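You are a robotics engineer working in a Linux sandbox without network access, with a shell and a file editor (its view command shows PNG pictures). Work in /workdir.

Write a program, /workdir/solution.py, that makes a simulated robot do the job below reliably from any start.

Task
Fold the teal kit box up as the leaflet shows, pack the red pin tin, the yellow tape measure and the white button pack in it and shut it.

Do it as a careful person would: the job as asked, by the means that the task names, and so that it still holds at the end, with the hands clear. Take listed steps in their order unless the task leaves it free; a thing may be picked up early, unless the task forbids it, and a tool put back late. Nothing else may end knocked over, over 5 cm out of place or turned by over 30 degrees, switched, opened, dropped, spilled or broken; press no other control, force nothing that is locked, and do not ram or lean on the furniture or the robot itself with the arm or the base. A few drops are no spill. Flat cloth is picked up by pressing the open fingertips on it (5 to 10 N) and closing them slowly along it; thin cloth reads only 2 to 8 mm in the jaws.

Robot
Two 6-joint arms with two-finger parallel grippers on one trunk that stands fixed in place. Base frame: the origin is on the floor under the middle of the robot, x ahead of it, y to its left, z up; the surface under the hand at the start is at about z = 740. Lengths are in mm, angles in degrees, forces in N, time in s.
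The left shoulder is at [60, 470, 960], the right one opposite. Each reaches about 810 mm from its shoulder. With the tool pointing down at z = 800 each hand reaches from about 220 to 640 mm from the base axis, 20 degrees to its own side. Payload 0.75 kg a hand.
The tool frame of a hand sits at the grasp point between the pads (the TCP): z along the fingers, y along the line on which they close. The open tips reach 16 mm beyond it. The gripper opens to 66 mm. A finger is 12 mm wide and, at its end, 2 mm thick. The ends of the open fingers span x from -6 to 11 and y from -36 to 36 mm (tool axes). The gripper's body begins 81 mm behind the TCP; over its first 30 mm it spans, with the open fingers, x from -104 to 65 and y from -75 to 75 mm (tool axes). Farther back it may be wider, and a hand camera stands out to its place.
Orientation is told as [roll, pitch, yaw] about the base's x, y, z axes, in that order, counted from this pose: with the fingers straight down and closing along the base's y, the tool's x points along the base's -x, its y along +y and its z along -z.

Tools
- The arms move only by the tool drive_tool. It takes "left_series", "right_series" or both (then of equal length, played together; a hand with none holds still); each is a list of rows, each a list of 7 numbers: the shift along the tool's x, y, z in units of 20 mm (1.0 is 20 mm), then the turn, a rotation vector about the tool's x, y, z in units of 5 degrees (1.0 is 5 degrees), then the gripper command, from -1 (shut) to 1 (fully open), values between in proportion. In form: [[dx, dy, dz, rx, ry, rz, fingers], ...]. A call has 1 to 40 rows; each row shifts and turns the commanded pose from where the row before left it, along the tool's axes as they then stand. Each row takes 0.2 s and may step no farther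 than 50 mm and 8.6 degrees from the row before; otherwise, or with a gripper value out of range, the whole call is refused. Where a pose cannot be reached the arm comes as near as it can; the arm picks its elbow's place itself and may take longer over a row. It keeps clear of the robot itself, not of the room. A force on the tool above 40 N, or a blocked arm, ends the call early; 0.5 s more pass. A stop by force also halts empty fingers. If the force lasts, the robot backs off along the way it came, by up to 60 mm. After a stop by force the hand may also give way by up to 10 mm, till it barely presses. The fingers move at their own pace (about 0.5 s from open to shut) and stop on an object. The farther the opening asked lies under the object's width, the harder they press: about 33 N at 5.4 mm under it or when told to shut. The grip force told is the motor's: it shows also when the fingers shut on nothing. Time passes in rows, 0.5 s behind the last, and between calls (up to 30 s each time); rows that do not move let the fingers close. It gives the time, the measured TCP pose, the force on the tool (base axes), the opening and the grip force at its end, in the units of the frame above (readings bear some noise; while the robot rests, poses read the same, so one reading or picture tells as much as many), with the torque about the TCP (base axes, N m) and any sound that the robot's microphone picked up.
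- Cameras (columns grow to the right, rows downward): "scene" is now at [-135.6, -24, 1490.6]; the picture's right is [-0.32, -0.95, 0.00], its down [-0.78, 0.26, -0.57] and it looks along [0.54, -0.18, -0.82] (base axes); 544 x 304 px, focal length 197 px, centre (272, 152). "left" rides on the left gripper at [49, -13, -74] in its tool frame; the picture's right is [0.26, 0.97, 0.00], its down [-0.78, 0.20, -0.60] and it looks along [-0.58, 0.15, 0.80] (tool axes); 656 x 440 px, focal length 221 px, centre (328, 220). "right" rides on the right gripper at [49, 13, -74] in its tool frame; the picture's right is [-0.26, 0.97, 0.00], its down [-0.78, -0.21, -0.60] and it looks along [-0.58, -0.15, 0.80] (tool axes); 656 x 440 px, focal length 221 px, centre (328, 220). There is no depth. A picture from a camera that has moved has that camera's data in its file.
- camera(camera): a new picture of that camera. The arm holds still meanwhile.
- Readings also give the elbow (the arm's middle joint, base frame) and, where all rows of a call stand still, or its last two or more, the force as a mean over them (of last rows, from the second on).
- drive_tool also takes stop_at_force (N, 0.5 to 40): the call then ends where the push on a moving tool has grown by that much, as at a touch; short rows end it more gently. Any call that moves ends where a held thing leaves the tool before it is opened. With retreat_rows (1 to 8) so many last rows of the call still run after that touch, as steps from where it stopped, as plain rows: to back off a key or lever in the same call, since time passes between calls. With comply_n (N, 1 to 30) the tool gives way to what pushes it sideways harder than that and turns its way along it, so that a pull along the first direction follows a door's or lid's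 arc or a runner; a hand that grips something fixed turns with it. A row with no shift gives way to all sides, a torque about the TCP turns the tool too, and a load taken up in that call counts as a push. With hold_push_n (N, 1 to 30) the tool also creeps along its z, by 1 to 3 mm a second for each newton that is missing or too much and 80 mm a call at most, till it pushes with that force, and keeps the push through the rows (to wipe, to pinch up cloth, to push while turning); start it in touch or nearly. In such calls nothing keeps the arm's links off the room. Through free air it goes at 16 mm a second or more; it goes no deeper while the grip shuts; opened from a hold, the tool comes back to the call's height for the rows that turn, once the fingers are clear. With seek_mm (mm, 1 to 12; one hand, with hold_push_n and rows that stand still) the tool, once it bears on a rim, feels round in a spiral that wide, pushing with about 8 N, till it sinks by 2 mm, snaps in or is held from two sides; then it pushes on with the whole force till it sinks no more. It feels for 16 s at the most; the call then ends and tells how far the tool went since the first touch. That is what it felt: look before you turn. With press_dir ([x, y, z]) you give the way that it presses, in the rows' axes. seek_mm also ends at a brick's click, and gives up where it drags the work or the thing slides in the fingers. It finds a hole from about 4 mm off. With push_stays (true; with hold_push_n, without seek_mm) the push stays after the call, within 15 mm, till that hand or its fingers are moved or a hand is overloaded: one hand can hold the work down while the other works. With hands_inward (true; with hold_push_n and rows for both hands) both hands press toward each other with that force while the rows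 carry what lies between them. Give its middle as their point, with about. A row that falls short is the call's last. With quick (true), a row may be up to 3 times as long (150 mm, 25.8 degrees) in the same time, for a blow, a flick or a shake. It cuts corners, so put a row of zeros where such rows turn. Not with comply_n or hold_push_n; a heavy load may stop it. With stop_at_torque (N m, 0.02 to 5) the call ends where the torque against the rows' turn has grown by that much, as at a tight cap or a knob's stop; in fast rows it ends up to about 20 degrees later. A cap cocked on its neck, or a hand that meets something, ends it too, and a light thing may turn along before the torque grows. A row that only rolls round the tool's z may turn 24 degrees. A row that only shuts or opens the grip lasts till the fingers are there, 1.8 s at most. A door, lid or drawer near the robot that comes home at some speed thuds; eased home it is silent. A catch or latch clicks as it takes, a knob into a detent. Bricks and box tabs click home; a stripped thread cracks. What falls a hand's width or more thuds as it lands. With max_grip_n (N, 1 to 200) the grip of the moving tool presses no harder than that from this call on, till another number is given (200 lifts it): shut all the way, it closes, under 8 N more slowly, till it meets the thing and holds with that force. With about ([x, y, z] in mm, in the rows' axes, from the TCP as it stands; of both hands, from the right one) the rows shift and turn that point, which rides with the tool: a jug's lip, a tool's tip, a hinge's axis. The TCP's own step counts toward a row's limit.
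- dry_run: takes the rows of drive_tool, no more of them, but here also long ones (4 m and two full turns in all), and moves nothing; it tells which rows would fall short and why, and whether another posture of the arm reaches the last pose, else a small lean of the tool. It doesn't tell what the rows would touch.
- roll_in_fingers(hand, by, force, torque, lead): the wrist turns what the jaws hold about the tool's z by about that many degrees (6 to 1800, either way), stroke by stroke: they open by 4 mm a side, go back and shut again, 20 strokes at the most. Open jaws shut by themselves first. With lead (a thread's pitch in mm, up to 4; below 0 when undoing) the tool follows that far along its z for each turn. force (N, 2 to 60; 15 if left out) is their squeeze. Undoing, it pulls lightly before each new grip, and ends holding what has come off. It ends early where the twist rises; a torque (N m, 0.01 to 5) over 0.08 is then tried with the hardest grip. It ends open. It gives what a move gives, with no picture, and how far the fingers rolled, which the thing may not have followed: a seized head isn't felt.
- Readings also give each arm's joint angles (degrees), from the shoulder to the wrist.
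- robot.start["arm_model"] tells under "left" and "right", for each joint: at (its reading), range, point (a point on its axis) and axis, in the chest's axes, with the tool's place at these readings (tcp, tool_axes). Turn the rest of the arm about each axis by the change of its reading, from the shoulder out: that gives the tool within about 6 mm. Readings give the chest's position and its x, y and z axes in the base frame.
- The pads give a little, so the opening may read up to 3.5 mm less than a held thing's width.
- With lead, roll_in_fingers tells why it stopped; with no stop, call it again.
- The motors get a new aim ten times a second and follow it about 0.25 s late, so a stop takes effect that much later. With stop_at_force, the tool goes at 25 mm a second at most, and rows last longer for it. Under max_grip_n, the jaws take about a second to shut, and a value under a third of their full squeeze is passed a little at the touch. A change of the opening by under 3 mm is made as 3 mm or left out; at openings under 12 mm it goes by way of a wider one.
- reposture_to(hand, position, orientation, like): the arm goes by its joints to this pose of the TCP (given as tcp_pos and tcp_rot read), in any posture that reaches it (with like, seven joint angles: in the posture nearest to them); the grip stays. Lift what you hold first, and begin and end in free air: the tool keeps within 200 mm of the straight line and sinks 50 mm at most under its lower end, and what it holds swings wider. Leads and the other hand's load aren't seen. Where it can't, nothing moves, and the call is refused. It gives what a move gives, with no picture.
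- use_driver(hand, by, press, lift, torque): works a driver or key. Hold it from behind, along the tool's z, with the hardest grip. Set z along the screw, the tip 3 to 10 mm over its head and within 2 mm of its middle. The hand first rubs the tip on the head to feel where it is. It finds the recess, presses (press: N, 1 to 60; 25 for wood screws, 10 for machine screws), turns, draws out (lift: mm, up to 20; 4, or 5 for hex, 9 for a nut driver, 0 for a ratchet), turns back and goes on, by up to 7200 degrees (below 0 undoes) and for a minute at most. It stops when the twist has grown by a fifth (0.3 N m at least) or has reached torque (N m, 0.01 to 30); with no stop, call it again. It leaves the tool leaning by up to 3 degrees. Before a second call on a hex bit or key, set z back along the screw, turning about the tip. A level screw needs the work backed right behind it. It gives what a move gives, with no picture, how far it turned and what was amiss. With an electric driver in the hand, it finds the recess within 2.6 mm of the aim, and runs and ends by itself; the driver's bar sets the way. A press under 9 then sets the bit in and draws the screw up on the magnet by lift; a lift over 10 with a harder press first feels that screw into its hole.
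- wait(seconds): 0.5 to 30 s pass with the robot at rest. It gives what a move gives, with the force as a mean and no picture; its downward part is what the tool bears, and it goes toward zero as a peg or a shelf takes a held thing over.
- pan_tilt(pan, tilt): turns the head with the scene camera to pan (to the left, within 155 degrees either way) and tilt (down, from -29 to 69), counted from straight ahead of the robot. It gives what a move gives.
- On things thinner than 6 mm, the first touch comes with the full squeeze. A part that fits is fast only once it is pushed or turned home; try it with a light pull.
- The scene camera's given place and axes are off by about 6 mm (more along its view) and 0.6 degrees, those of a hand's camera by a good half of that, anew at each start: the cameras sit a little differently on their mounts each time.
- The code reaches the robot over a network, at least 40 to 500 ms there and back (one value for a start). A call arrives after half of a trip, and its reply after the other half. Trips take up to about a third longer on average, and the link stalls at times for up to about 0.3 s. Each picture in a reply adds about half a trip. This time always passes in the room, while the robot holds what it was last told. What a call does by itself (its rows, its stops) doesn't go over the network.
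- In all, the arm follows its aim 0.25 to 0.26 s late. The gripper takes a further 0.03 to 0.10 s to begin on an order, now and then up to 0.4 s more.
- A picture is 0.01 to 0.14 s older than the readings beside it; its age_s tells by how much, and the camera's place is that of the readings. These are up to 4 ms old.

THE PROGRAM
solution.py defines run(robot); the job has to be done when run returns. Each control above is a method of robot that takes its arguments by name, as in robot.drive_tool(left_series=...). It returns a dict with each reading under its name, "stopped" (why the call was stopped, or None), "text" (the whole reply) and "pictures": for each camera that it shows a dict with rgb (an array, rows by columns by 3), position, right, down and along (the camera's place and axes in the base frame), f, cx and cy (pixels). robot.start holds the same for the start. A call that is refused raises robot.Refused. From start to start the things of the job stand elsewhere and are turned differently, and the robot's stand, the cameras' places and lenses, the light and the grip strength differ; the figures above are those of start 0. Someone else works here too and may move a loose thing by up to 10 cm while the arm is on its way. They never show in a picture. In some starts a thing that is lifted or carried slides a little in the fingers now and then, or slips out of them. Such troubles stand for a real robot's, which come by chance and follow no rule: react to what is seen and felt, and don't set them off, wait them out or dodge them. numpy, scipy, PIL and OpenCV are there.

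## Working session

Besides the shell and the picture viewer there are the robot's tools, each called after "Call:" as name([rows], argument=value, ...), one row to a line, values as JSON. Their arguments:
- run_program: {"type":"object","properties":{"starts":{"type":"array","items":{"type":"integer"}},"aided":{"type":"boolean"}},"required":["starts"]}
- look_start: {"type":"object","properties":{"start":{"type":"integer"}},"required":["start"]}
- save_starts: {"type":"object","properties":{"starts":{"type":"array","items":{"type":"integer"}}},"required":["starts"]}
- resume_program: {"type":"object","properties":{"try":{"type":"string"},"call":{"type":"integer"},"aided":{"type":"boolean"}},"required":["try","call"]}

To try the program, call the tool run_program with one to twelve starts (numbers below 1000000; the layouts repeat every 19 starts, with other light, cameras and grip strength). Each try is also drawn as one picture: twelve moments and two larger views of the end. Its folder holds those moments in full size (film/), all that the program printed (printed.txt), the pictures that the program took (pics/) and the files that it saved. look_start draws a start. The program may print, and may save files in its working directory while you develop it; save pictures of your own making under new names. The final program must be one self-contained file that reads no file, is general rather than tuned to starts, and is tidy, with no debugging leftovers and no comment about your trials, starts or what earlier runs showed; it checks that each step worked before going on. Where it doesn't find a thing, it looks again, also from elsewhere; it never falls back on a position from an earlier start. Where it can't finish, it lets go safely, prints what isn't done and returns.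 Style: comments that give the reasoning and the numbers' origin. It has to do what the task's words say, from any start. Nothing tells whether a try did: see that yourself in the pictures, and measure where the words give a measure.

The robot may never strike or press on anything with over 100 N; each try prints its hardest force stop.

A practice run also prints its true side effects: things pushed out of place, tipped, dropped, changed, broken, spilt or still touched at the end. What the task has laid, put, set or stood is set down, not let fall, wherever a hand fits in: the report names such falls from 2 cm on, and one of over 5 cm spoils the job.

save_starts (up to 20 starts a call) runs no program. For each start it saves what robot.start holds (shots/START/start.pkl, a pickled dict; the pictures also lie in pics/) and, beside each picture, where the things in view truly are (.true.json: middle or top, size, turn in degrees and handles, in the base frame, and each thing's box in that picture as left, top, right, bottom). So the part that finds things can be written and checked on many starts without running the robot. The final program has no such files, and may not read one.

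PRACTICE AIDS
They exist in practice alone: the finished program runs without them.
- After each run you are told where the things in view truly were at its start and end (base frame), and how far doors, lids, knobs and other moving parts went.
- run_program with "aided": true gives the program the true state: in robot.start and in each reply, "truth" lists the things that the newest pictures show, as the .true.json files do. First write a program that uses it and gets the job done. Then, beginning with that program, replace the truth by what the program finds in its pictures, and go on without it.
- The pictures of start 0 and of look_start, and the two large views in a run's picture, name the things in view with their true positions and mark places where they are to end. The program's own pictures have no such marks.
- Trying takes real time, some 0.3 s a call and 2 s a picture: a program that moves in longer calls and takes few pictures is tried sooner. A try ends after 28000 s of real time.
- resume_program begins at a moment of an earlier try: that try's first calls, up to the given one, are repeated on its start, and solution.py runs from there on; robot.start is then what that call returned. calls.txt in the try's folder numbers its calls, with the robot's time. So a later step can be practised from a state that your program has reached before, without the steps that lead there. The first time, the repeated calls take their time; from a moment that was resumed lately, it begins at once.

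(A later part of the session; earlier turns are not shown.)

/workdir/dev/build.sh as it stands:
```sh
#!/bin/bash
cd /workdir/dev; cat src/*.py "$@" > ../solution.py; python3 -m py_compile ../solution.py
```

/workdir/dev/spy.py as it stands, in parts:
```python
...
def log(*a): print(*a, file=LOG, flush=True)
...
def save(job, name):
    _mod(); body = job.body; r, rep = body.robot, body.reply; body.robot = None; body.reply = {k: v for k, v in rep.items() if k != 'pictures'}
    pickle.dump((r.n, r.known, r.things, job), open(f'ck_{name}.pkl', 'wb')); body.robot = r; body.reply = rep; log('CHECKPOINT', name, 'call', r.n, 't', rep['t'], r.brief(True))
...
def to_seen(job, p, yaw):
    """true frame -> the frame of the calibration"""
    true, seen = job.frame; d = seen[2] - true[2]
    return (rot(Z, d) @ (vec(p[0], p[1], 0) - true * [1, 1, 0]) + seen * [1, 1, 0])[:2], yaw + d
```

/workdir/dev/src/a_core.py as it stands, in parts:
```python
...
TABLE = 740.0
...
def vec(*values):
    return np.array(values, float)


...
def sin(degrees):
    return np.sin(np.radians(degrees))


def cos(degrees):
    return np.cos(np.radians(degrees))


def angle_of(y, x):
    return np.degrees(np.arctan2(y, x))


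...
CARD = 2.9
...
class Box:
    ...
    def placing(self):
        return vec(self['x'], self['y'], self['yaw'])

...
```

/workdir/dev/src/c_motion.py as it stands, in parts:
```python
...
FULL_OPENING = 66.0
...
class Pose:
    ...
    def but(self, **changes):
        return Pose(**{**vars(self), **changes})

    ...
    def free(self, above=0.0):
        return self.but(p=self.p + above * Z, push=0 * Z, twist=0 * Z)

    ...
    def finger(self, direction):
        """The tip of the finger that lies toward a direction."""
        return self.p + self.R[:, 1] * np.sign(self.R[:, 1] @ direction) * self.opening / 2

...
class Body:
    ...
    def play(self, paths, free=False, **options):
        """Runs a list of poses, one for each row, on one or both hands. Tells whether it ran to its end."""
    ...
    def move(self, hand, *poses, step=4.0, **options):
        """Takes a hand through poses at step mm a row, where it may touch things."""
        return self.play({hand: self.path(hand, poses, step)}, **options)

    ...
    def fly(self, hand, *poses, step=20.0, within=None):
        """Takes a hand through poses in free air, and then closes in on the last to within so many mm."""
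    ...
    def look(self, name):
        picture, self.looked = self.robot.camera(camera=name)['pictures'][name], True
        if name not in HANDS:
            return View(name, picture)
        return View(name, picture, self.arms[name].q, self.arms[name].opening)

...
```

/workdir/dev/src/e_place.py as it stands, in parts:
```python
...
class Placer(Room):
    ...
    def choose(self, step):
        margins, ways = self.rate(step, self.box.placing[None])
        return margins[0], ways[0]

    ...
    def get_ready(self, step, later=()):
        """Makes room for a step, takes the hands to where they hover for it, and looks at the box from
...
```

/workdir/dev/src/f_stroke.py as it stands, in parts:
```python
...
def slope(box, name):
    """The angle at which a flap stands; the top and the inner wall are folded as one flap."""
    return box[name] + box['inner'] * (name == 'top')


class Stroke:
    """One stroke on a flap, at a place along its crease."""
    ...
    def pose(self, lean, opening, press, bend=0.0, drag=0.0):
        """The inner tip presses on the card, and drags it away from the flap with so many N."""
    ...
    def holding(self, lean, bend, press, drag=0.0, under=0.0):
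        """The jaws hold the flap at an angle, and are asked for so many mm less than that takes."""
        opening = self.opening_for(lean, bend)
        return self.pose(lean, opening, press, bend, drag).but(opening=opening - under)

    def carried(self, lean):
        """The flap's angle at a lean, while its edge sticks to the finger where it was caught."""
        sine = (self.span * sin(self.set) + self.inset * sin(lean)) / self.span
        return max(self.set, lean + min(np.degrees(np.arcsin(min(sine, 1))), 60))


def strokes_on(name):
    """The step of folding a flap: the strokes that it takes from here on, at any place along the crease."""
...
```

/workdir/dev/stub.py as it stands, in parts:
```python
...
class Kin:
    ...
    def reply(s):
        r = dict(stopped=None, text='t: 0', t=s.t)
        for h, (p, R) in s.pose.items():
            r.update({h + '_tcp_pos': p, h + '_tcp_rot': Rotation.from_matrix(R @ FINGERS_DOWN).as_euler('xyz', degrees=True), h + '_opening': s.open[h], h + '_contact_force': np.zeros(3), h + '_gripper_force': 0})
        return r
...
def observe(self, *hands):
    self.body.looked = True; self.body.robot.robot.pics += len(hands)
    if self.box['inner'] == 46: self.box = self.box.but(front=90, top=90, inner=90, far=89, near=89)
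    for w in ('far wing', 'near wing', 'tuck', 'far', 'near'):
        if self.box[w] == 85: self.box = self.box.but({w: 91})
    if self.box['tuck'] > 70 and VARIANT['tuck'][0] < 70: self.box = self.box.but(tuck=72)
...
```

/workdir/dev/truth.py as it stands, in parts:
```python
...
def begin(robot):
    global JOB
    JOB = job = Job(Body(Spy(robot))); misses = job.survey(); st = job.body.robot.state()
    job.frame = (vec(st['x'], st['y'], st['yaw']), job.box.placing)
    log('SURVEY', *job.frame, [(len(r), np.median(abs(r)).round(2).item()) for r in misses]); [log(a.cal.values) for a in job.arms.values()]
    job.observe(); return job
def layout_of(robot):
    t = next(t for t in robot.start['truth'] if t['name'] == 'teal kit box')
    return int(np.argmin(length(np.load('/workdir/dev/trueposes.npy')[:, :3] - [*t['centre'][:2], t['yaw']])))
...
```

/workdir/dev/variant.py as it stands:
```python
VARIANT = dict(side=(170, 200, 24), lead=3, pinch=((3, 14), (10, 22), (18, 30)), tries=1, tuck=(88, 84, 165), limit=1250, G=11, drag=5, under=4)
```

```bash
cd /workdir/dev; for s in 107 97 102 111; do ./lg 041_start$s 140 | grep -v 'survey\|margin\| go \|^\[' | head -60; done
```

```text
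/workdir/runs/041_start107
LAYOUT 12 {'side': (170, 200, 24), 'lead': 3, 'pinch': ((3, 14), (10, 22), (18, 30)), 'tries': 1, 'tuck': (88, 84, 165), 'limit': 215, 'G': 
SURVEY [381. 90. 17.] [381.5 88.5 16.9] [(199, 0.14), (162, 0.23), (166, 0.1), (127, 0.14), (179, 0.11), (247, 0.17), (172, 0.14), (148, 0.1
 -> 25 x=381 y=90 yaw=17
 -> 27 x=381 y=90 yaw=17
 -> 29 x=381 y=90 yaw=17
>lift far left 0
 30 catch_rim l [115 1 16] e[0.8 1. 1.1] F[-7 9 2] o62 g0 | 
 31 catch_rim l [110 0 4] e[3.4 0.1 -1.] F[11 -7 3] o63 g2 | 
 32 catch_rim l [105 0 4] e[1.1 -0.3 -1.] F[10 -7 3] o63 g1 | x=376 y=89 yaw=16 z=742
 33 catch_rim l [104 0 0] e[0. 0.2 0.2] F[5 -1 18] o62 g1 | 
 feel -3.8 -0.79 4.7 0.1
 34 catch_rim l [104 0 -1] e[-0.3 0.2 -0.5] F[9 -6 19] o62 g1 | z=741
 feel -2.8 -0.59 4.7 -0.2
 35 catch_rim l [104 0 0] e[-0.4 0.2 -0.5] F[9 -4 19] o62 g1 | 
 feel -1.8 0.33 4.7 -0.3
 36 lean_over l [104 0 0] e[-0.7 0.3 -0.4] F[8 -4 20] o62 g10 | F=1.2
 37 lean_over l [88 1 22] e[-3.4 0.6 -0.8] F[1 -3 22] o52 g0 | x=374 y=87 yaw=17 F=0
 38 lift l [104 -1 3] e[0. -0.6 0.3] F[-6 6 21] o66 g0 | 
 39 lift l [104 0 5] e[-0.5 0.5 -5.9] F[3 -5 -3] o66 g0 | z=742
 40 lift l [110 -1 75] e[0.9 -0.6 -5.9] F[-1 0 -4] o66 g0 | 
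 -> 41 x=374 y=87 yaw=17
>lift far left 0
 42 catch_rim l [115 -1 18] e[0.4 -0.5 3.3] F[-7 11 1] o63 g0 | 
 43 catch_rim l [114 0 16] e[-0.4 -0. 0.8] F[-7 9 2] o63 g0 | 
 44 catch_rim l [103 1 4] e[-3.5 1. -1.] F[8 -5 1] o63 g1 | x=368 y=86
 45 catch_rim l [98 0 0] e[-4.4 -0.4 0.3] F[6 -4 16] o63 g0 | x=364 y=84 yaw=16
 feel -3.8 -0.73 6.0 -4.1
 46 catch_rim l [98 0 -1] e[-4.6 -0.3 -0.5] F[8 -6 16] o63 g0 | z=741
 feel -2.8 -0.56 6.0 -4.3
 47 catch_rim l [98 0 0] e[-4.6 -0.1 -0.6] F[6 -3 18] o63 g0 | 
 feel -1.8 0.05 6.0 -4.2
 48 catch_rim l [98 0 0] e[-4.7 -0. -0.4] F[8 -6 17] o63 g0 | F=1.6
 feel -1.1 1.16 6.0 -4.4
 49 lean_over l [98 0 0] e[-4.9 -0. -0.7] F[0 8 26] o62 g10 | 
 50 lean_over l [82 0 21] e[-8.6 -0. -1.7] F[1 -2 21] o50 g0 | x=362 y=82 yaw=17 F=0.1
 51 lift l [99 -1 3] e[-4.2 -0.5 0.1] F[-7 8 21] o66 g0 | 
 52 lift l [103 1 9] e[0.3 0.5 -1.1] F[0 0 -4] o66 g0 | x=363 z=742
 53 lift l [109 0 79] e[-0.4 0.4 -2.] F[-1 -1 -4] o66 g0 | 
 -> 54 x=363 y=82 yaw=17
 -> 56 x=363 y=82 yaw=17
>lift tuck left 40
 57 catch_rim l [42 287 17] e[2.3 -6.3 2.3] F[1 0 1] o55 g0 | 
 58 catch_rim l [39 293 14] e[-1.2 -0.6 -0.3] F[1 -2 1] o55 g0 | 
 59 catch_rim l [41 291 4] e[0.5 5.5 0.2] F[-4 12 13] o56 g3 | 
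 60 catch_rim l [40 284 5] e[0.3 2. 0.5] F[-2 9 11] o56 g2 | y=79
 61 catch_rim l [39 282 1] e[-1.1 -2.1 -0.1] F[-2 3 23] o55 g0 | y=76
 feel -3.8 -0.81 3.7 -2.3
 62 catch_rim l [39 282 1] e[-1.1 -1.9 -1.1] F[-3 4 18] o55 g0 | 
 feel -2.8 -0.84 3.7 -2.1
 63 catch_rim l [39 282 2] e[-1.2 -1.9 -0.7] F[0 2 3] o55 g0 | 
 feel -1.8 0.45 3.7 -1.9
 64 lean_over l [39 282 2] e[-1.1 -1.8 -0.5] F[0 1 2] o52 g3 | y=75
 65 lean_over l [39 272 21] e[-1. -1. -1.5] F[-7 6 17] o46 g0 | tu=1.5
 66 lift l [41 288 4] e[0.7 4.1 -0.2] F[5 -3 2] o66 g0 | x=365
 67 lift l [44 283 15] e[3.9 -1. 2.8] F[1 0 -4] o66 g0 | y=74
 68 lift l [44 289 86] e[3.9 1.1 4.3] F[1 -2 -4] o66 g0 | 
 -> 69 x=365 y=74 yaw=17 tu=1.4
>lift tuck left 40
 70 catch_rim l [35 293 13] e[-5.4 0. -2.7] F[-1 -2 2] o56 g0 | 
/workdir/runs/041_start97
LAYOUT 2 {'side': (170, 200, 24), 'lead': 3, 'pinch': ((3, 14), (10, 22), (18, 30)), 'tries': 1, 'tuck': (88, 84, 165), 'limit': 215, 'G': 9
SURVEY [453. 83. 5.] [452. 81.6 4.6] [(221, 0.1), (170, 0.27), (194, 0.14), (160, 0.15), (187, 0.15), (248, 0.43), (173, 0.27), (171, 0.42),
 -> 25 x=453 y=83 yaw=5
 -> 27 x=453 y=83 yaw=5
>lift tuck left 0
 28 catch_rim l [1 288 13] e[1.1 -4.7 -1.1] F[0 -1 3] o54 g0 | 
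 29 catch_rim l [0 291 14] e[0.1 -2.4 0.1] F[6 -2 -4] o54 g0 | 
 30 catch_rim l [0 292 15] e[0. -1.3 0.4] F[6 -2 -5] o54 g0 | 
 31 catch_rim l [0 288 4] e[0.1 3.3 0.1] F[-7 10 11] o55 g3 | 
 32 catch_rim l [0 279 5] e[0.3 -2.9 0.3] F[-6 6 9] o55 g1 | x=454 y=75
 33 catch_rim l [1 278 1] e[0.6 -0.2 0.1] F[-4 10 25] o55 g2 | z=742
 feel -3.8 -0.54 9.0 -0.3
 34 catch_rim l [0 278 1] e[0.5 -0.5 -0.7] F[-5 11 24] o55 g2 | 
 feel -2.8 -0.48 9.0 -0.5
 35 catch_rim l [-1 274 1] e[-0.6 -4.8 -0.9] F[-2 6 10] o55 g2 | x=455 y=70
 feel -1.8 0.18 9.0 -5.0
 36 catch_rim l [-1 273 2] e[-0.9 -5.7 -0.9] F[-3 5 10] o55 g2 | x=454 y=69 tu=1.5
 feel -1.3 0.64 9.0 -5.9
 37 lean_over l [-1 273 2] e[-0.9 -5.9 -1.] F[6 2 14] o55 g9 | 
 38 lean_over l [-2 260 21] e[-1.7 -7.5 -1.6] F[-2 2 20] o45 g0 | x=456 yaw=6 tu=11.7
 39 lift l [0 278 4] e[-0.1 -0.7 0.1] F[4 -4 9] o66 g0 | y=68
 40 lift l [3 278 12] e[2.7 -0.9 -0.3] F[-1 0 -4] o66 g0 | y=69
 41 lift l [1 290 83] e[1.3 2.7 1.5] F[0 -1 -4] o66 g0 | 
 -> 42 x=456 y=69 yaw=6 tu=11.7
>lift tuck left 0
 43 catch_rim l [-2 290 23] e[-2.1 -2.8 0.1] F[1 -1 3] o55 g0 | 
 44 catch_rim l [1 293 22] e[1.5 -0.6 -1.5] F[-5 0 2] o55 g0 | 
 45 catch_rim l [0 294 24] e[0.2 0.4 0.5] F[6 -1 -3] o55 g0 | 
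 46 catch_rim l [-2 292 5] e[-2.3 6.8 0.3] F[-8 9 14] o56 g3 | 
 47 catch_rim l [-1 288 4] e[-1.4 6.3 0.1] F[-9 11 14] o56 g3 | 
 48 catch_rim l [-1 285 5] e[-0.8 5.6 0.3] F[-9 11 14] o56 g2 | 
 49 catch_rim l [-1 280 2] e[-0.7 -4.3 0.6] F[-3 7 25] o55 g2 | y=64
 feel -3.8 -0.15 3.1 -4.2
 50 catch_rim l [-1 280 1] e[-0.7 -4.3 -0.1] F[-2 4 24] o55 g0 | 
 feel -2.9 -0.08 3.1 -4.3
 51 catch_rim l [-1 280 1] e[-0.6 -4.3 -0.7] F[-4 6 22] o55 g1 | x=457
 feel -2.2 -0.13 3.1 -4.3
 52 catch_rim l [-1 280 2] e[-1. -4.4 -0.6] F[-4 8 15] o55 g0 | tu=13
 feel -1.3 0.79 3.1 -4.6
 53 lean_over l [-1 280 2] e[-1.1 -3.7 -0.5] F[-3 6 15] o55 g9 | 
 54 lean_over l [-1 269 21] e[-1.5 -3.3 -0.1] F[-3 7 21] o42 g6 | x=460 y=63 tu=76.1
 55 lift l [0 288 4] e[0.2 3.7 0.2] F[4 -1 12] o65 g0 | y=62 tu=36.5
 56 lean_over l [0 275 2] e[-0.4 -4.5 -0.8] F[-2 6 23] o42 g0 | x=461 yaw=7
 57 lean_over l [-3 264 12] e[-2.9 -3.5 -2.9] F[-2 5 18] o22 g0 | tu=108.4
 58 lift l [-1 287 4] e[-0.6 7.1 0.4] F[0 2 15] o65 g0 | x=462 y=60 yaw=6 tu=57.4
 59 lift l [-1 279 11] e[-0.6 -0.7 -0.7] F[-1 1 -4] o66 g0 | x=463 y=58
 60 lift l [-1 289 82] e[-0.7 1.2 0.2] F[1 -2 -4] o66 g0 | 
 -> 61 x=463 y=58 yaw=6 tu=57.3
 -> 63 x=463 y=58 yaw=6 tu=57.3
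>lift far wing left -205
 64 catch_rim l [107 206 14] e[1.6 1.3 -0.] F[-11 5 2] o54 g0 | 
 65 catch_rim l [106 206 13] e[-0.2 0.9 -1.4] F[10 -5 -2] o54 g0 | 
 66 catch_rim l [98 204 3] e[0.6 -1. -0.8] F[12 -2 1] o54 g1 | 
 67 catch_rim l [98 204 1] e[-0.6 -1.1 0.3] F[9 -2 18] o54 g1 | yaw=7
 feel -3.8 -0.35 2.3 -0.6
 68 catch_rim l [97 204 0] e[-0.9 -1. -0.3] F[13 -3 18] o54 g0 | 
 feel -2.8 0.01 2.3 -0.9
 69 catch_rim l [97 204 1] e[-1.5 -0.8 -0.3] F[14 -2 18] o54 g1 | x=462 Fw=1.4
 feel -2.1 0.54 2.3 -1.7
/workdir/runs/041_start102
LAYOUT 7 {'side': (170, 200, 24), 'lead': 3, 'pinch': ((3, 14), (10, 22), (18, 30)), 'tries': 1, 'tuck': (88, 84, 165), 'limit': 215, 'G': 1
SURVEY [293. 81. -5.] [294. 84.9 -4.6] [(182, 0.18), (163, 0.21), (153, 0.29), (114, 0.17), (157, 0.15), (213, 0.08), (151, 0.06), (108, 0.1
 -> 27 x=293 y=81 yaw=-5
 -> 30 x=293 y=81 yaw=-5
>lift far left -55
 31 catch_rim l [111 53 15] e[-2.9 -2.3 -0.1] F[-7 6 2] o63 g0 | 
 32 catch_rim l [114 53 14] e[-0.3 -2.2 -0.6] F[4 -4 0] o63 g0 | 
 33 catch_rim l [115 55 13] e[0.4 -0.2 -1.4] F[6 -4 -2] o63 g0 | 
 34 catch_rim l [108 57 4] e[1.5 2.4 -0.4] F[10 -4 2] o64 g2 | x=292 z=742
 35 catch_rim l [106 58 5] e[2.4 2.5 -0.3] F[11 -5 3] o64 g2 | x=290 y=82
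 36 catch_rim l [105 58 1] e[-1. 3.1 0.4] F[7 0 20] o63 g0 | x=289
 feel -3.8 -0.64 2.8 -0.5
 37 catch_rim l [105 58 1] e[-1.3 3.1 -0.1] F[12 -4 20] o63 g0 | z=741
 feel -2.8 -0.29 2.8 -0.9
 38 catch_rim l [105 58 1] e[-1.5 2.8 -0.2] F[12 -3 19] o63 g0 | F=1.3
 feel -1.8 0.68 2.8 -1.0
 39 lean_over l [104 58 1] e[-1.9 2.8 -0.2] F[0 5 25] o63 g12 | 
 40 lean_over l [89 57 23] e[-4.2 2.1 -1.] F[2 -4 17] o52 g0 | x=288 y=80 yaw=-3 F=9.5
 41 lift l [105 56 4] e[-1.4 1.1 0.3] F[-6 4 19] o66 g0 | x=286 y=82 yaw=-4
 42 lift l [108 55 10] e[1.6 0.4 -1.5] F[6 -5 -4] o66 g0 | x=287 z=742
 43 lift l [109 58 80] e[-0.2 2.6 -0.8] F[0 0 -4] o66 g0 | 
 -> 44 x=287 y=82 yaw=-4 F=9.5
>lift far left -55
 45 catch_rim l [115 53 25] e[1. -2.3 2.2] F[-8 5 1] o62 g0 | 
 46 catch_rim l [115 54 23] e[0.2 -1. -0.1] F[-3 1 1] o62 g0 | 
 47 catch_rim l [105 57 4] e[-1.1 1.6 -0.6] F[10 -4 1] o63 g1 | x=284
 48 catch_rim l [105 57 0] e[-0.2 2.3 0.3] F[11 -3 18] o63 g2 | x=283 z=741
 feel -3.8 -0.48 3.9 -0.0
 49 catch_rim l [104 57 1] e[-1.1 2.3 0.5] F[10 -2 17] o62 g1 | 
 feel -2.8 0.65 3.9 -1.0
 50 lean_over l [103 57 1] e[-0.8 2.4 0.2] F[3 5 23] o62 g14 | x=282
 ! 51 ['stopped in row 10 (left hand): the held thing left the tool; the commanded pose is now the measured one']
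 52 lean_over l [87 60 21] e[-4.6 4.6 -2.2] F[7 -6 15] o45 g0 | x=272 y=81 yaw=-1 F=28.4
 53 lift l [104 59 4] e[-0.5 3.7 0.4] F[-5 5 21] o66 g0 | x=270 y=83 yaw=-2 F=26.1
 54 lift l [103 59 6] e[-1.8 3.7 -5.3] F[0 -1 -3] o66 g0 | z=742
 55 lift l [104 58 75] e[-4.7 2.5 -6.4] F[0 0 -4] o66 g0 | 
 -> 56 x=270 y=83 yaw=-2 F=25.9
 -> 58 x=270 y=83 yaw=-2 F=25.9
>lift tuck left 0
 59 catch_rim l [1 290 16] e[0.8 -3.6 1.8] F[0 -1 3] o55 g0 | 
 60 catch_rim l [1 292 13] e[1.2 -1.2 -1.] F[1 0 2] o55 g0 | 
 61 catch_rim l [1 292 5] e[1.3 6.8 0.5] F[-8 18 22] o58 g7 | 
 62 catch_rim l [2 292 5] e[1.7 9.6 0.5] F[-6 20 21] o58 g7 | 
 63 catch_rim l [2 291 4] e[2. 11.8 0.2] F[-7 24 24] o59 g9 | 
 64 catch_rim l [2 291 5] e[2. 14.6 0.3] F[-7 25 22] o59 g10 | 
 65 catch_rim l [1 283 2] e[1.2 -9.7 0.5] F[-3 -2 25] o53 g0 | y=79
 feel -3.8 -0.43 -4.6 -10.6
 66 catch_rim l [1 284 1] e[1.1 -8.2 -0.2] F[6 -7 5] o53 g0 | 
 feel -2.8 -0.2 -4.6 -9.4
 67 catch_rim l [-1 287 2] e[-0.8 -5. -0.4] F[0 -2 4] o55 g1 | y=80 yaw=-1
 feel -1.9 0.38 -4.6 -5.2
 68 lean_over l [-1 287 2] e[-1. -5.4 0.1] F[-4 0 2] o51 g0 | y=82
 69 lean_over l [0 276 20] e[0. -4.6 -1.8] F[-8 2 18] o43 g0 | y=83
 70 lift l [1 294 4] e[0.6 2. -0.] F[4 2 3] o66 g0 | x=271 y=82
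 71 lift l [3 291 13] e[3.4 -1.5 1.2] F[-1 0 -5] o66 g0 | y=81
 72 lift l [4 289 83] e[3.5 1. 1.7] F[0 -1 -4] o66 g0 | 
 -> 73 x=271 y=81 yaw=-1 F=25.9
>lift tuck left 0
 74 catch_rim l [-3 292 14] e[-2.5 -1.4 -0.3] F[2 -1 1] o55 g0 | 
/workdir/runs/041_start111
LAYOUT 16 {'side': (170, 200, 24), 'lead': 3, 'pinch': ((3, 14), (10, 22), (18, 30)), 'tries': 1, 'tuck': (88, 84, 165), 'limit': 215, 'G': 
SURVEY [385. 117. -4.] [384.9 117.7 -4.2] [(216, 0.06), (174, 0.18), (209, 0.16), (184, 0.14), (199, 0.14), (241, 0.1), (174, 0.17), (134, 0
 -> 27 x=385 y=117 yaw=-4
 -> 30 x=385 y=117 yaw=-4
>lift tuck left 0
 31 catch_rim l [0 287 14] e[-0.1 -6.6 0.1] F[0 -1 2] o55 g0 | 
 32 catch_rim l [-1 292 14] e[-1.4 -0.8 -0.3] F[0 -1 0] o55 g0 | 
 33 catch_rim l [0 292 6] e[0.4 6.4 1.5] F[-4 8 12] o55 g3 | 
 34 catch_rim l [1 291 6] e[0.5 9.3 1.5] F[-3 10 13] o56 g3 | 
 35 catch_rim l [0 291 6] e[0.5 12.2 1.5] F[-3 12 14] o56 g4 | 
 36 catch_rim l [1 291 6] e[0.9 15.1 1.7] F[-3 14 13] o56 g5 | 
 37 catch_rim l [-1 292 3] e[-0.7 0.5 0.1] F[-2 3 20] o55 g0 | 
 feel -3.8 -0.63 -3.7 0.2
 38 catch_rim l [-1 291 3] e[-0.8 -0.2 -0.5] F[-2 5 18] o54 g0 | z=742
 feel -2.8 -0.23 -3.7 -0.8
 39 catch_rim l [-1 291 3] e[-0.9 -0.4 -0.6] F[-2 4 13] o54 g0 | 
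 feel -1.9 0.37 -3.7 -0.9
 40 lean_over l [-1 290 3] e[-0.7 -1.7 -0.5] F[-1 3 13] o51 g0 | 
 41 lean_over l [-1 278 22] e[-1.5 -1.5 -1.6] F[-1 4 14] o45 g0 | 
 42 lift l [0 296 5] e[-0.1 4.7 -0.] F[4 1 8] o66 g0 | x=384
 43 lift l [-3 292 12] e[-3. 0.1 -1.7] F[-1 1 -4] o66 g0 | y=116
 44 lift l [1 291 82] e[0.6 3.1 0.3] F[0 -1 -4] o66 g0 | 
 -> 45 x=384 y=116 yaw=-4
>lift tuck left 0
 46 catch_rim l [-2 291 16] e[-1.7 -1.7 1.2] F[-2 0 2] o54 g0 | 
 47 catch_rim l [3 292 15] e[2.6 -0.8 0.9] F[-5 0 2] o54 g0 | 
 48 catch_rim l [3 293 15] e[2.6 -0.5 0.7] F[2 -1 1] o54 g0 | 
 49 catch_rim l [0 293 14] e[0.1 0.2 -0.8] F[3 0 -3] o54 g0 | 
 50 catch_rim l [1 292 6] e[0.7 7.1 1.7] F[-6 10 14] o55 g3 | 
 51 catch_rim l [1 292 6] e[0.9 9.7 1.7] F[-8 11 19] o56 g5 | 
 52 catch_rim l [1 292 6] e[1.1 12.6 1.7] F[-7 14 17] o56 g5 | 
 53 catch_rim l [1 292 6] e[1.5 15.6 1.6] F[-6 13 16] o56 g5 | 
 54 catch_rim l [0 292 3] e[0.1 0.3 0.1] F[-5 5 27] o55 g1 | 
 feel -3.8 -0.51 -4.1 0.0
 55 catch_rim l [0 292 2] e[-0.1 0.3 -0.7] F[-2 4 22] o55 g0 | 
 feel -2.8 -0.43 -4.1 0.0
 56 catch_rim l [0 292 3] e[0.1 -0. -0.5] F[-1 5 16] o54 g0 | 
 feel -1.8 0.59 -4.1 -0.7
 57 lean_over l [0 290 3] e[-0.1 -1.9 -0.5] F[3 4 14] o50 g0 | 
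 58 lean_over l [-1 279 21] e[-0.6 -1.8 -1.9] F[-1 3 18] o44 g0 | 
 59 lift l [0 297 6] e[0.2 4.8 0.4] F[3 1 8] o65 g0 | y=115
 60 lift l [1 292 13] e[0.5 -0. -0.2] F[1 0 -4] o66 g0 | y=114
 61 lift l [-1 289 81] e[-1.4 1.4 -0.8] F[0 -2 -4] o66 g0 | 
 -> 62 x=384 y=114 yaw=-4
 -> 64 x=384 y=114 yaw=-4
>lift near wing left 205
 65 catch_rim l [-105 204 16] e[1.2 -0.7 2.1] F[2 0 3] o54 g0 | 
 66 catch_rim l [-106 205 14] e[-0.2 -0.3 -0.5] F[0 1 3] o54 g0 | 
 67 catch_rim l [-105 203 5] e[-7.1 -1.6 0.4] F[-17 1 26] o55 g5 | 
 68 catch_rim l [-104 204 5] e[-9.5 -1.4 0.4] F[-22 2 33] o56 g7 | 
 ! 69 ['stopped in row 1 (left hand): the force on the tool passed its limit at 41 N (the readings are from after the stop); the commanded p
 69 catch_rim l [-106 203 5] e[0. 0. 0.] F[-3 0 8] o54 g2 | 
 ! 70 ['stopped in row 5 (left hand): the force on the tool passed its limit at 44 N (the readings are from after the stop); the commanded p
 70 catch_rim l [-105 203 5] e[0. 0. 0.] F[-3 0 10] o55 g2 | 
 71 catch_rim l [-105 204 3] e[0.1 -1.1 0.8] F[-7 0 32] o54 g0 | 
 feel -3.8 0.01 -4.9 0.0
 72 catch_rim l [-105 204 3] e[0. -0.9 0.] F[-5 -1 30] o54 g0 | 
 feel -3.1 -0.06 -4.9 0.1
 73 catch_rim l [-105 204 2] e[0.1 -1.1 -0.7] F[-8 -2 27] o54 g0 | 
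```

```bash
cd /workdir/dev; cat > r.py <<'EOF'
def tips(job, hand, st, name, note):
    a = job.arms[hand].pose; r = job.body.robot
    o, i = [vec((a.finger(s * st.outward) - st.crease) @ st.outward, a.finger(s * st.outward)[2] - TABLE) for s in (1, -1)]
    p, _ = to_seen(job, (r.known['x'], r.known['y']), 0); moved_by = (p - job.box.placing[:2]) @ st.outward[:2]
    ang = r.known[name]; lean = angle_of(o[1] - i[1], o[0] - i[0])
    rel = o - vec(moved_by, CARD / 2); up = rel @ vec(-sin(ang), cos(ang))
    log(f'T {note} lean {lean:.1f} in {i[0]:.1f} {i[1]:.1f} out {o[0]:.1f} {o[1]:.1f} box {moved_by:.0f} flap {ang} tip_over_mid {up:.1f} o {a.opening:.1f} g {job.body.reply[hand + "_gripper_force"]:.1f} F {job.arms[hand].force @ st.outward:.0f} {job.arms[hand].force[2]:.0f}')
def attempt(job, name, G, drag, leans, pics=False):
    hand, along = job.get_ready(strokes_on(name), []); body, st = job.body, Stroke(job.box, name, along); log('T ATTEMPT', name, hand, G, drag)
    wide = st.opening + 3.5
    body.fly(hand, st.pose(-3.3, wide, 0).free(10 + st.span * sin(st.set)), within=1.5)
    body.move(hand, st.pose(-3.3, wide, 0), st.pose(-3.3, wide, 22), step=4); tips(job, hand, st, name, 'down')
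    body.play({hand: [st.holding(-3.3, st.set, 22, drag, 3.5)] * 4}, max_grip_n=G); tips(job, hand, st, name, 'shut')
    if pics: body.look(hand)
    for a in leans:
        body.play({hand: [st.holding(a, st.carried(a), 22 - a / 10, drag, 7)] * 2}, max_grip_n=G); tips(job, hand, st, name, a)
        if pics and a in (2, 10): body.look(hand)
        if a > 3 and body.reply[hand + '_gripper_force'] < 2: break
    wide = [st.holding(b, st.carried(b), 14).but(opening=FULL_OPENING) for b in (a - 3, 2)]
    body.move(hand, *wide, wide[-1].free(), wide[-1].free(8), step=16); body.fly(hand, st.hover); job.observe(hand); print(name, G, job.box[name])
def run(robot):
    n = layout_of(robot)
    VARIANT.update(limit=200)
    job = begin(robot); save(job, 'survey'); Gs = {12: [11, 18, 25, 14], 2: [18, 11, 14, 25], 16: [14, 25, 18, 11]}[n]
    try:
        for name in ('far', 'tuck', 'far wing', 'near wing', 'near', 'far', 'tuck', 'far wing'):
            if Gs and job.choose(strokes_on(name))[0] > -3 and slope(job.box, name) < 3:
                attempt(job, name, Gs.pop(0), 3, (-2.5, -1.7, -0.7, 0.5, 2, 4, 7, 10, 14, 19, 25, 32, 40), len(Gs) == 3)
    except Exception as e: log(traceback.format_exc()); print(repr(e))
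EOF
./build.sh spy.py truth.py variant.py r.py
```

```text
(no output)
```

Call:
run_program(starts=[107,97,111], aided=true)

```text
start 107: the program ran to its end; ended at 170 s after 107 calls; force stops 0; side effects: none; picture: runs/042_start107/film.png
truly, at the start (base frame, mm): teal kit box middle [381.0, 90.0, 741.0], turned 17.0 degrees; red pin tin middle [402.0, -267.0, 759.0], turned -68.0 degrees; teal kit box inside top [381.0, 91.0, 743.0], turned 17.0 degrees; yellow tape measure middle [487.0, -237.0, 758.0], turned -91.0 degrees; white button pack middle [572.0, -207.0, 759.0], turned -75.0 degrees; teal kit box front wall middle [410.0, -8.0, 741.0], turned to -0.0 degrees (shut 90.0, open 0.0); teal kit box left front ear middle [301.0, -42.0, 741.0], turned to -0.0 degrees (shut 90.0, open 0.0); teal kit box left side middle [271.0, 57.0, 741.0], turned to 0.0 degrees (shut 90.0, open 0.0); teal kit box wall top middle [419.0, -36.0, 741.0], turned to -0.0 degrees (shut 90.0, open 0.0); notions board middle [487.0, -237.0, 744.0], turned -71.0 degrees; teal kit box inner wall middle [427.0, -63.0, 741.0], turned to -0.0 degrees (shut 90.0, open 0.0); teal kit box back wall middle [352.0, 188.0, 741.0], turned to -0.0 degrees (shut 90.0, open 0.0); teal kit box right front ear middle [520.0, 24.0, 741.0], turned to -0.0 degrees (shut 90.0, open 0.0); teal kit box right side middle [491.0, 123.0, 741.0], turned to -0.0 degrees (shut 90.0, open 0.0); teal kit box left back ear middle [242.0, 154.0, 741.0], turned to 0.0 degrees (shut 90.0, open 0.0); teal kit box right back ear middle [461.0, 220.0, 741.0], turned to 0.0 degrees (shut 90.0, open 0.0)
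truly, at the end (base frame, mm): teal kit box middle [371.0, 85.0, 742.0], turned 19.0 degrees; red pin tin middle [402.0, -267.0, 759.0], turned -68.0 degrees; teal kit box inside top [370.0, 86.0, 743.0], turned 19.0 degrees; yellow tape measure middle [487.0, -237.0, 758.0], turned -91.0 degrees; white button pack middle [572.0, -207.0, 759.0], turned -75.0 degrees; teal kit box right side middle [479.0, 122.0, 742.0], turned to 0.1 degrees (shut 90.0, open 0.0); teal kit box right front ear middle [512.0, 25.0, 742.0], turned to 0.0 degrees (shut 90.0, open 0.0); teal kit box right back ear middle [446.0, 218.0, 742.0], turned to 0.1 degrees (shut 90.0, open 0.0); teal kit box front wall middle [404.0, -12.0, 742.0], turned to 0.1 degrees (shut 90.0, open 0.0); teal kit box back wall middle [338.0, 182.0, 742.0], turned to 0.0 degrees (shut 90.0, open 0.0); box leaflet middle [677.0, 108.0, 873.0], turned -88.0 degrees; teal kit box wall top middle [413.0, -39.0, 742.0], turned to -0.0 degrees (shut 90.0, open 0.0); teal kit box inner wall middle [422.0, -66.0, 742.0], turned to -0.0 degrees (shut 90.0, open 0.0); teal kit box right lid wing middle [404.0, 310.0, 742.0], turned to 0.1 degrees (shut 90.0, open 0.0); teal kit box left side middle [262.0, 48.0, 742.0], turned to 0.0 degrees (shut 90.0, open 0.0); teal kit box lid middle [306.0, 273.0, 742.0], turned to -0.0 degrees (shut 90.0, open 0.0)
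truly, parts that move: teal kit box front wall turns from 90 (shut) to 0 (open) degrees: -0 at the start, -0 to 0.1 on the way, 0.1 at the end; teal kit box left front ear turns from 90 (shut) to 0 (open) degrees: -0 at the start, -0 to -0 on the way, -0 at the end; teal kit box left side turns from 90 (shut) to 0 (open) degrees: 0 at the start, 0 to 0 on the way, 0 at the end; teal kit box wall top turns from 90 (shut) to 0 (open) degrees: -0 at the start, -0 to -0 on the way, -0 at the end; teal kit box inner wall turns from 90 (shut) to 0 (open) degrees: -0 at the start, -0 to -0 on the way, -0 at the end; teal kit box back wall turns from 90 (shut) to 0 (open) degrees: -0 at the start, -0.1 to -0 on the way, 0 at the end; teal kit box right front ear turns from 90 (shut) to 0 (open) degrees: -0 at the start, -0 to -0 on the way, 0 at the end; teal kit box right side turns from 90 (shut) to 0 (open) degrees: -0 at the start, -0 to 10.6 on the way, 0.1 at the end
far 11 0.0
tuck 18 4.8
far wing 25 0.1
far 14 0.1

start 97: the program ran to its end; ended at 165 s after 109 calls; force stops 0; side effects: none; picture: runs/042_start97/film.png
truly, at the start (base frame, mm): teal kit box middle [453.0, 83.0, 741.0], turned 5.0 degrees; red pin tin middle [450.0, -206.0, 759.0], turned -103.0 degrees; teal kit box inside top [453.0, 85.0, 743.0], turned 5.0 degrees; yellow tape measure middle [537.0, -230.0, 758.0], turned -126.0 degrees; white button pack middle [624.0, -255.0, 759.0], turned -110.0 degrees; teal kit box left side middle [339.0, 73.0, 741.0], turned to 0.0 degrees (shut 90.0, open 0.0); teal kit box left front ear middle [348.0, -29.0, 741.0], turned to -0.0 degrees (shut 90.0, open 0.0); teal kit box left back ear middle [330.0, 174.0, 741.0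], turned to 0.0 degrees (shut 90.0, open 0.0); teal kit box front wall middle [462.0, -19.0, 741.0], turned to -0.0 degrees (shut 90.0, open 0.0); teal kit box wall top middle [464.0, -47.0, 741.0], turned to -0.0 degrees (shut 90.0, open 0.0); notions board middle [537.0, -230.0, 744.0], turned -106.0 degrees; teal kit box back wall middle [444.0, 185.0, 741.0], turned to -0.0 degrees (shut 90.0, open 0.0); teal kit box inner wall middle [467.0, -76.0, 741.0], turned to -0.0 degrees (shut 90.0, open 0.0); teal kit box left lid wing middle [332.0, 276.0, 741.0], turned to 0.0 degrees (shut 90.0, open 0.0); teal kit box lid middle [435.0, 282.0, 741.0], turned to 0.0 degrees (shut 90.0, open 0.0); teal kit box right side middle [567.0, 93.0, 741.0], turned to 0.0 degrees (shut 90.0, open 0.0)
truly, at the end (base frame, mm): teal kit box middle [456.0, 72.0, 742.0], turned 6.0 degrees; red pin tin middle [450.0, -206.0, 759.0], turned -103.0 degrees; teal kit box inside top [456.0, 74.0, 743.0], turned 6.0 degrees; yellow tape measure middle [537.0, -230.0, 758.0], turned -126.0 degrees; white button pack middle [624.0, -255.0, 759.0], turned -110.0 degrees; teal kit box lid flap middle [426.0, 361.0, 749.0], turned to 20.6 degrees (shut 90.0, open 0.0); teal kit box lid middle [436.0, 270.0, 741.0], turned to 0.0 degrees (shut 90.0, open 0.0); teal kit box right lid wing middle [539.0, 284.0, 743.0], turned to 4.7 degrees (shut 90.0, open 0.0); teal kit box left lid wing middle [332.0, 262.0, 743.0], turned to 3.7 degrees (shut 90.0, open 0.0); teal kit box back wall middle [446.0, 174.0, 742.0], turned to 0.0 degrees (shut 90.0, open 0.0); teal kit box right back ear middle [560.0, 185.0, 742.0], turned to 0.0 degrees (shut 90.0, open 0.0); teal kit box left back ear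 middle [332.0, 161.0, 742.0], turned to 0.0 degrees (shut 90.0, open 0.0); teal kit box right side middle [570.0, 84.0, 742.0], turned to 0.0 degrees (shut 90.0, open 0.0); teal kit box left side middle [342.0, 60.0, 742.0], turned to 0.0 degrees (shut 90.0, open 0.0); notions board middle [537.0, -230.0, 744.0], turned -106.0 degrees; teal kit box inner wall middle [473.0, -87.0, 742.0], turned to 0.0 degrees (shut 90.0, open 0.0)
truly, parts that move: teal kit box left side turns from 90 (shut) to 0 (open) degrees: 0 at the start, 0 to 0 on the way, 0 at the end; teal kit box left front ear turns from 90 (shut) to 0 (open) degrees: -0 at the start, -0 to -0 on the way, 0 at the end; teal kit box left back ear turns from 90 (shut) to 0 (open) degrees: 0 at the start, 0 to 0 on the way, 0 at the end; teal kit box front wall turns from 90 (shut) to 0 (open) degrees: -0 at the start, -0 to -0 on the way, 0 at the end; teal kit box wall top turns from 90 (shut) to 0 (open) degrees: -0 at the start, -0 to -0 on the way, -0 at the end; teal kit box back wall turns from 90 (shut) to 0 (open) degrees: -0 at the start, -0.1 to -0 on the way, 0 at the end; teal kit box inner wall turns from 90 (shut) to 0 (open) degrees: -0 at the start, -0 to -0 on the way, 0 at the end; teal kit box left lid wing turns from 90 (shut) to 0 (open) degrees: 0 at the start, 0 to 16 on the way, 3.7 at the end
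tuck 18 1.0
far wing 11 4.7
near wing 14 3.7
tuck 25 20.6

start 111: the program ran to its end; ended at 140 s after 70 calls; force stops 0; side effects: none; picture: runs/042_start111/film.png
truly, at the start (base frame, mm): teal kit box middle [385.0, 117.0, 741.0], turned -4.0 degrees; red pin tin middle [295.0, -157.0, 759.0], turned -118.0 degrees; teal kit box inside top [385.0, 119.0, 743.0], turned -4.0 degrees; yellow tape measure middle [372.0, -203.0, 758.0], turned -141.0 degrees; white button pack middle [450.0, -249.0, 759.0], turned -125.0 degrees; notions board middle [372.0, -203.0, 744.0], turned -121.0 degrees; teal kit box left side middle [270.0, 126.0, 741.0], turned to 0.0 degrees (shut 90.0, open 0.0); teal kit box front wall middle [377.0, 15.0, 741.0], turned to -0.0 degrees (shut 90.0, open 0.0); teal kit box left front ear middle [263.0, 24.0, 741.0], turned to -0.0 degrees (shut 90.0, open 0.0); teal kit box wall top middle [375.0, -14.0, 741.0], turned to -0.0 degrees (shut 90.0, open 0.0); teal kit box back wall middle [392.0, 219.0, 741.0], turned to -0.0 degrees (shut 90.0, open 0.0); teal kit box left back ear middle [278.0, 227.0, 741.0], turned to 0.0 degrees (shut 90.0, open 0.0); teal kit box inner wall middle [373.0, -42.0, 741.0], turned to -0.0 degrees (shut 90.0, open 0.0); teal kit box right side middle [499.0, 109.0, 741.0], turned to 0.0 degrees (shut 90.0, open 0.0); teal kit box right front ear middle [491.0, 6.0, 741.0], turned to -0.0 degrees (shut 90.0, open 0.0); box leaflet middle [629.0, 148.0, 873.0], turned -92.0 degrees
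truly, at the end (base frame, mm): teal kit box middle [390.0, 107.0, 742.0], turned -6.0 degrees; red pin tin middle [295.0, -157.0, 759.0], turned -118.0 degrees; teal kit box inside top [391.0, 109.0, 743.0], turned -6.0 degrees; yellow tape measure middle [372.0, -203.0, 758.0], turned -141.0 degrees; white button pack middle [450.0, -249.0, 759.0], turned -125.0 degrees; teal kit box left lid wing middle [308.0, 319.0, 742.0], turned to 0.0 degrees (shut 90.0, open 0.0); teal kit box left back ear middle [287.0, 220.0, 742.0], turned to 0.0 degrees (shut 90.0, open 0.0); teal kit box lid middle [411.0, 305.0, 741.0], turned to 0.0 degrees (shut 90.0, open 0.0); teal kit box back wall middle [401.0, 209.0, 742.0], turned to -0.0 degrees (shut 90.0, open 0.0); teal kit box lid flap middle [421.0, 396.0, 748.0], turned to 18.1 degrees (shut 90.0, open 0.0); teal kit box left side middle [276.0, 119.0, 742.0], turned to 0.0 degrees (shut 90.0, open 0.0); teal kit box right lid wing middle [515.0, 297.0, 742.0], turned to 0.1 degrees (shut 90.0, open 0.0); teal kit box right back ear middle [515.0, 196.0, 742.0], turned to 0.0 degrees (shut 90.0, open 0.0); notions board middle [372.0, -203.0, 744.0], turned -121.0 degrees; teal kit box right side middle [504.0, 95.0, 742.0], turned to -0.0 degrees (shut 90.0, open 0.0); teal kit box left front ear middle [266.0, 17.0, 742.0], turned to 0.0 degrees (shut 90.0, open 0.0)
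truly, parts that move: teal kit box left side turns from 90 (shut) to 0 (open) degrees: 0 at the start, 0 to 0 on the way, 0 at the end; teal kit box front wall turns from 90 (shut) to 0 (open) degrees: -0 at the start, -0 to -0 on the way, -0 at the end; teal kit box left front ear turns from 90 (shut) to 0 (open) degrees: -0 at the start, -0 to -0 on the way, 0 at the end; teal kit box wall top turns from 90 (shut) to 0 (open) degrees: -0 at the start, -0 to -0 on the way, -0 at the end; teal kit box back wall turns from 90 (shut) to 0 (open) degrees: -0 at the start, -0.1 to 0.1 on the way, -0 at the end; teal kit box left back ear turns from 90 (shut) to 0 (open) degrees: 0 at the start, 0 to 0 on the way, 0 at the end; teal kit box inner wall turns from 90 (shut) to 0 (open) degrees: -0 at the start, -0 to -0 on the way, -0 at the end; teal kit box right side turns from 90 (shut) to 0 (open) degrees: 0 at the start, 0 to 0 on the way, -0 at the end
tuck 14 18.1
near wing 25 0.0
```

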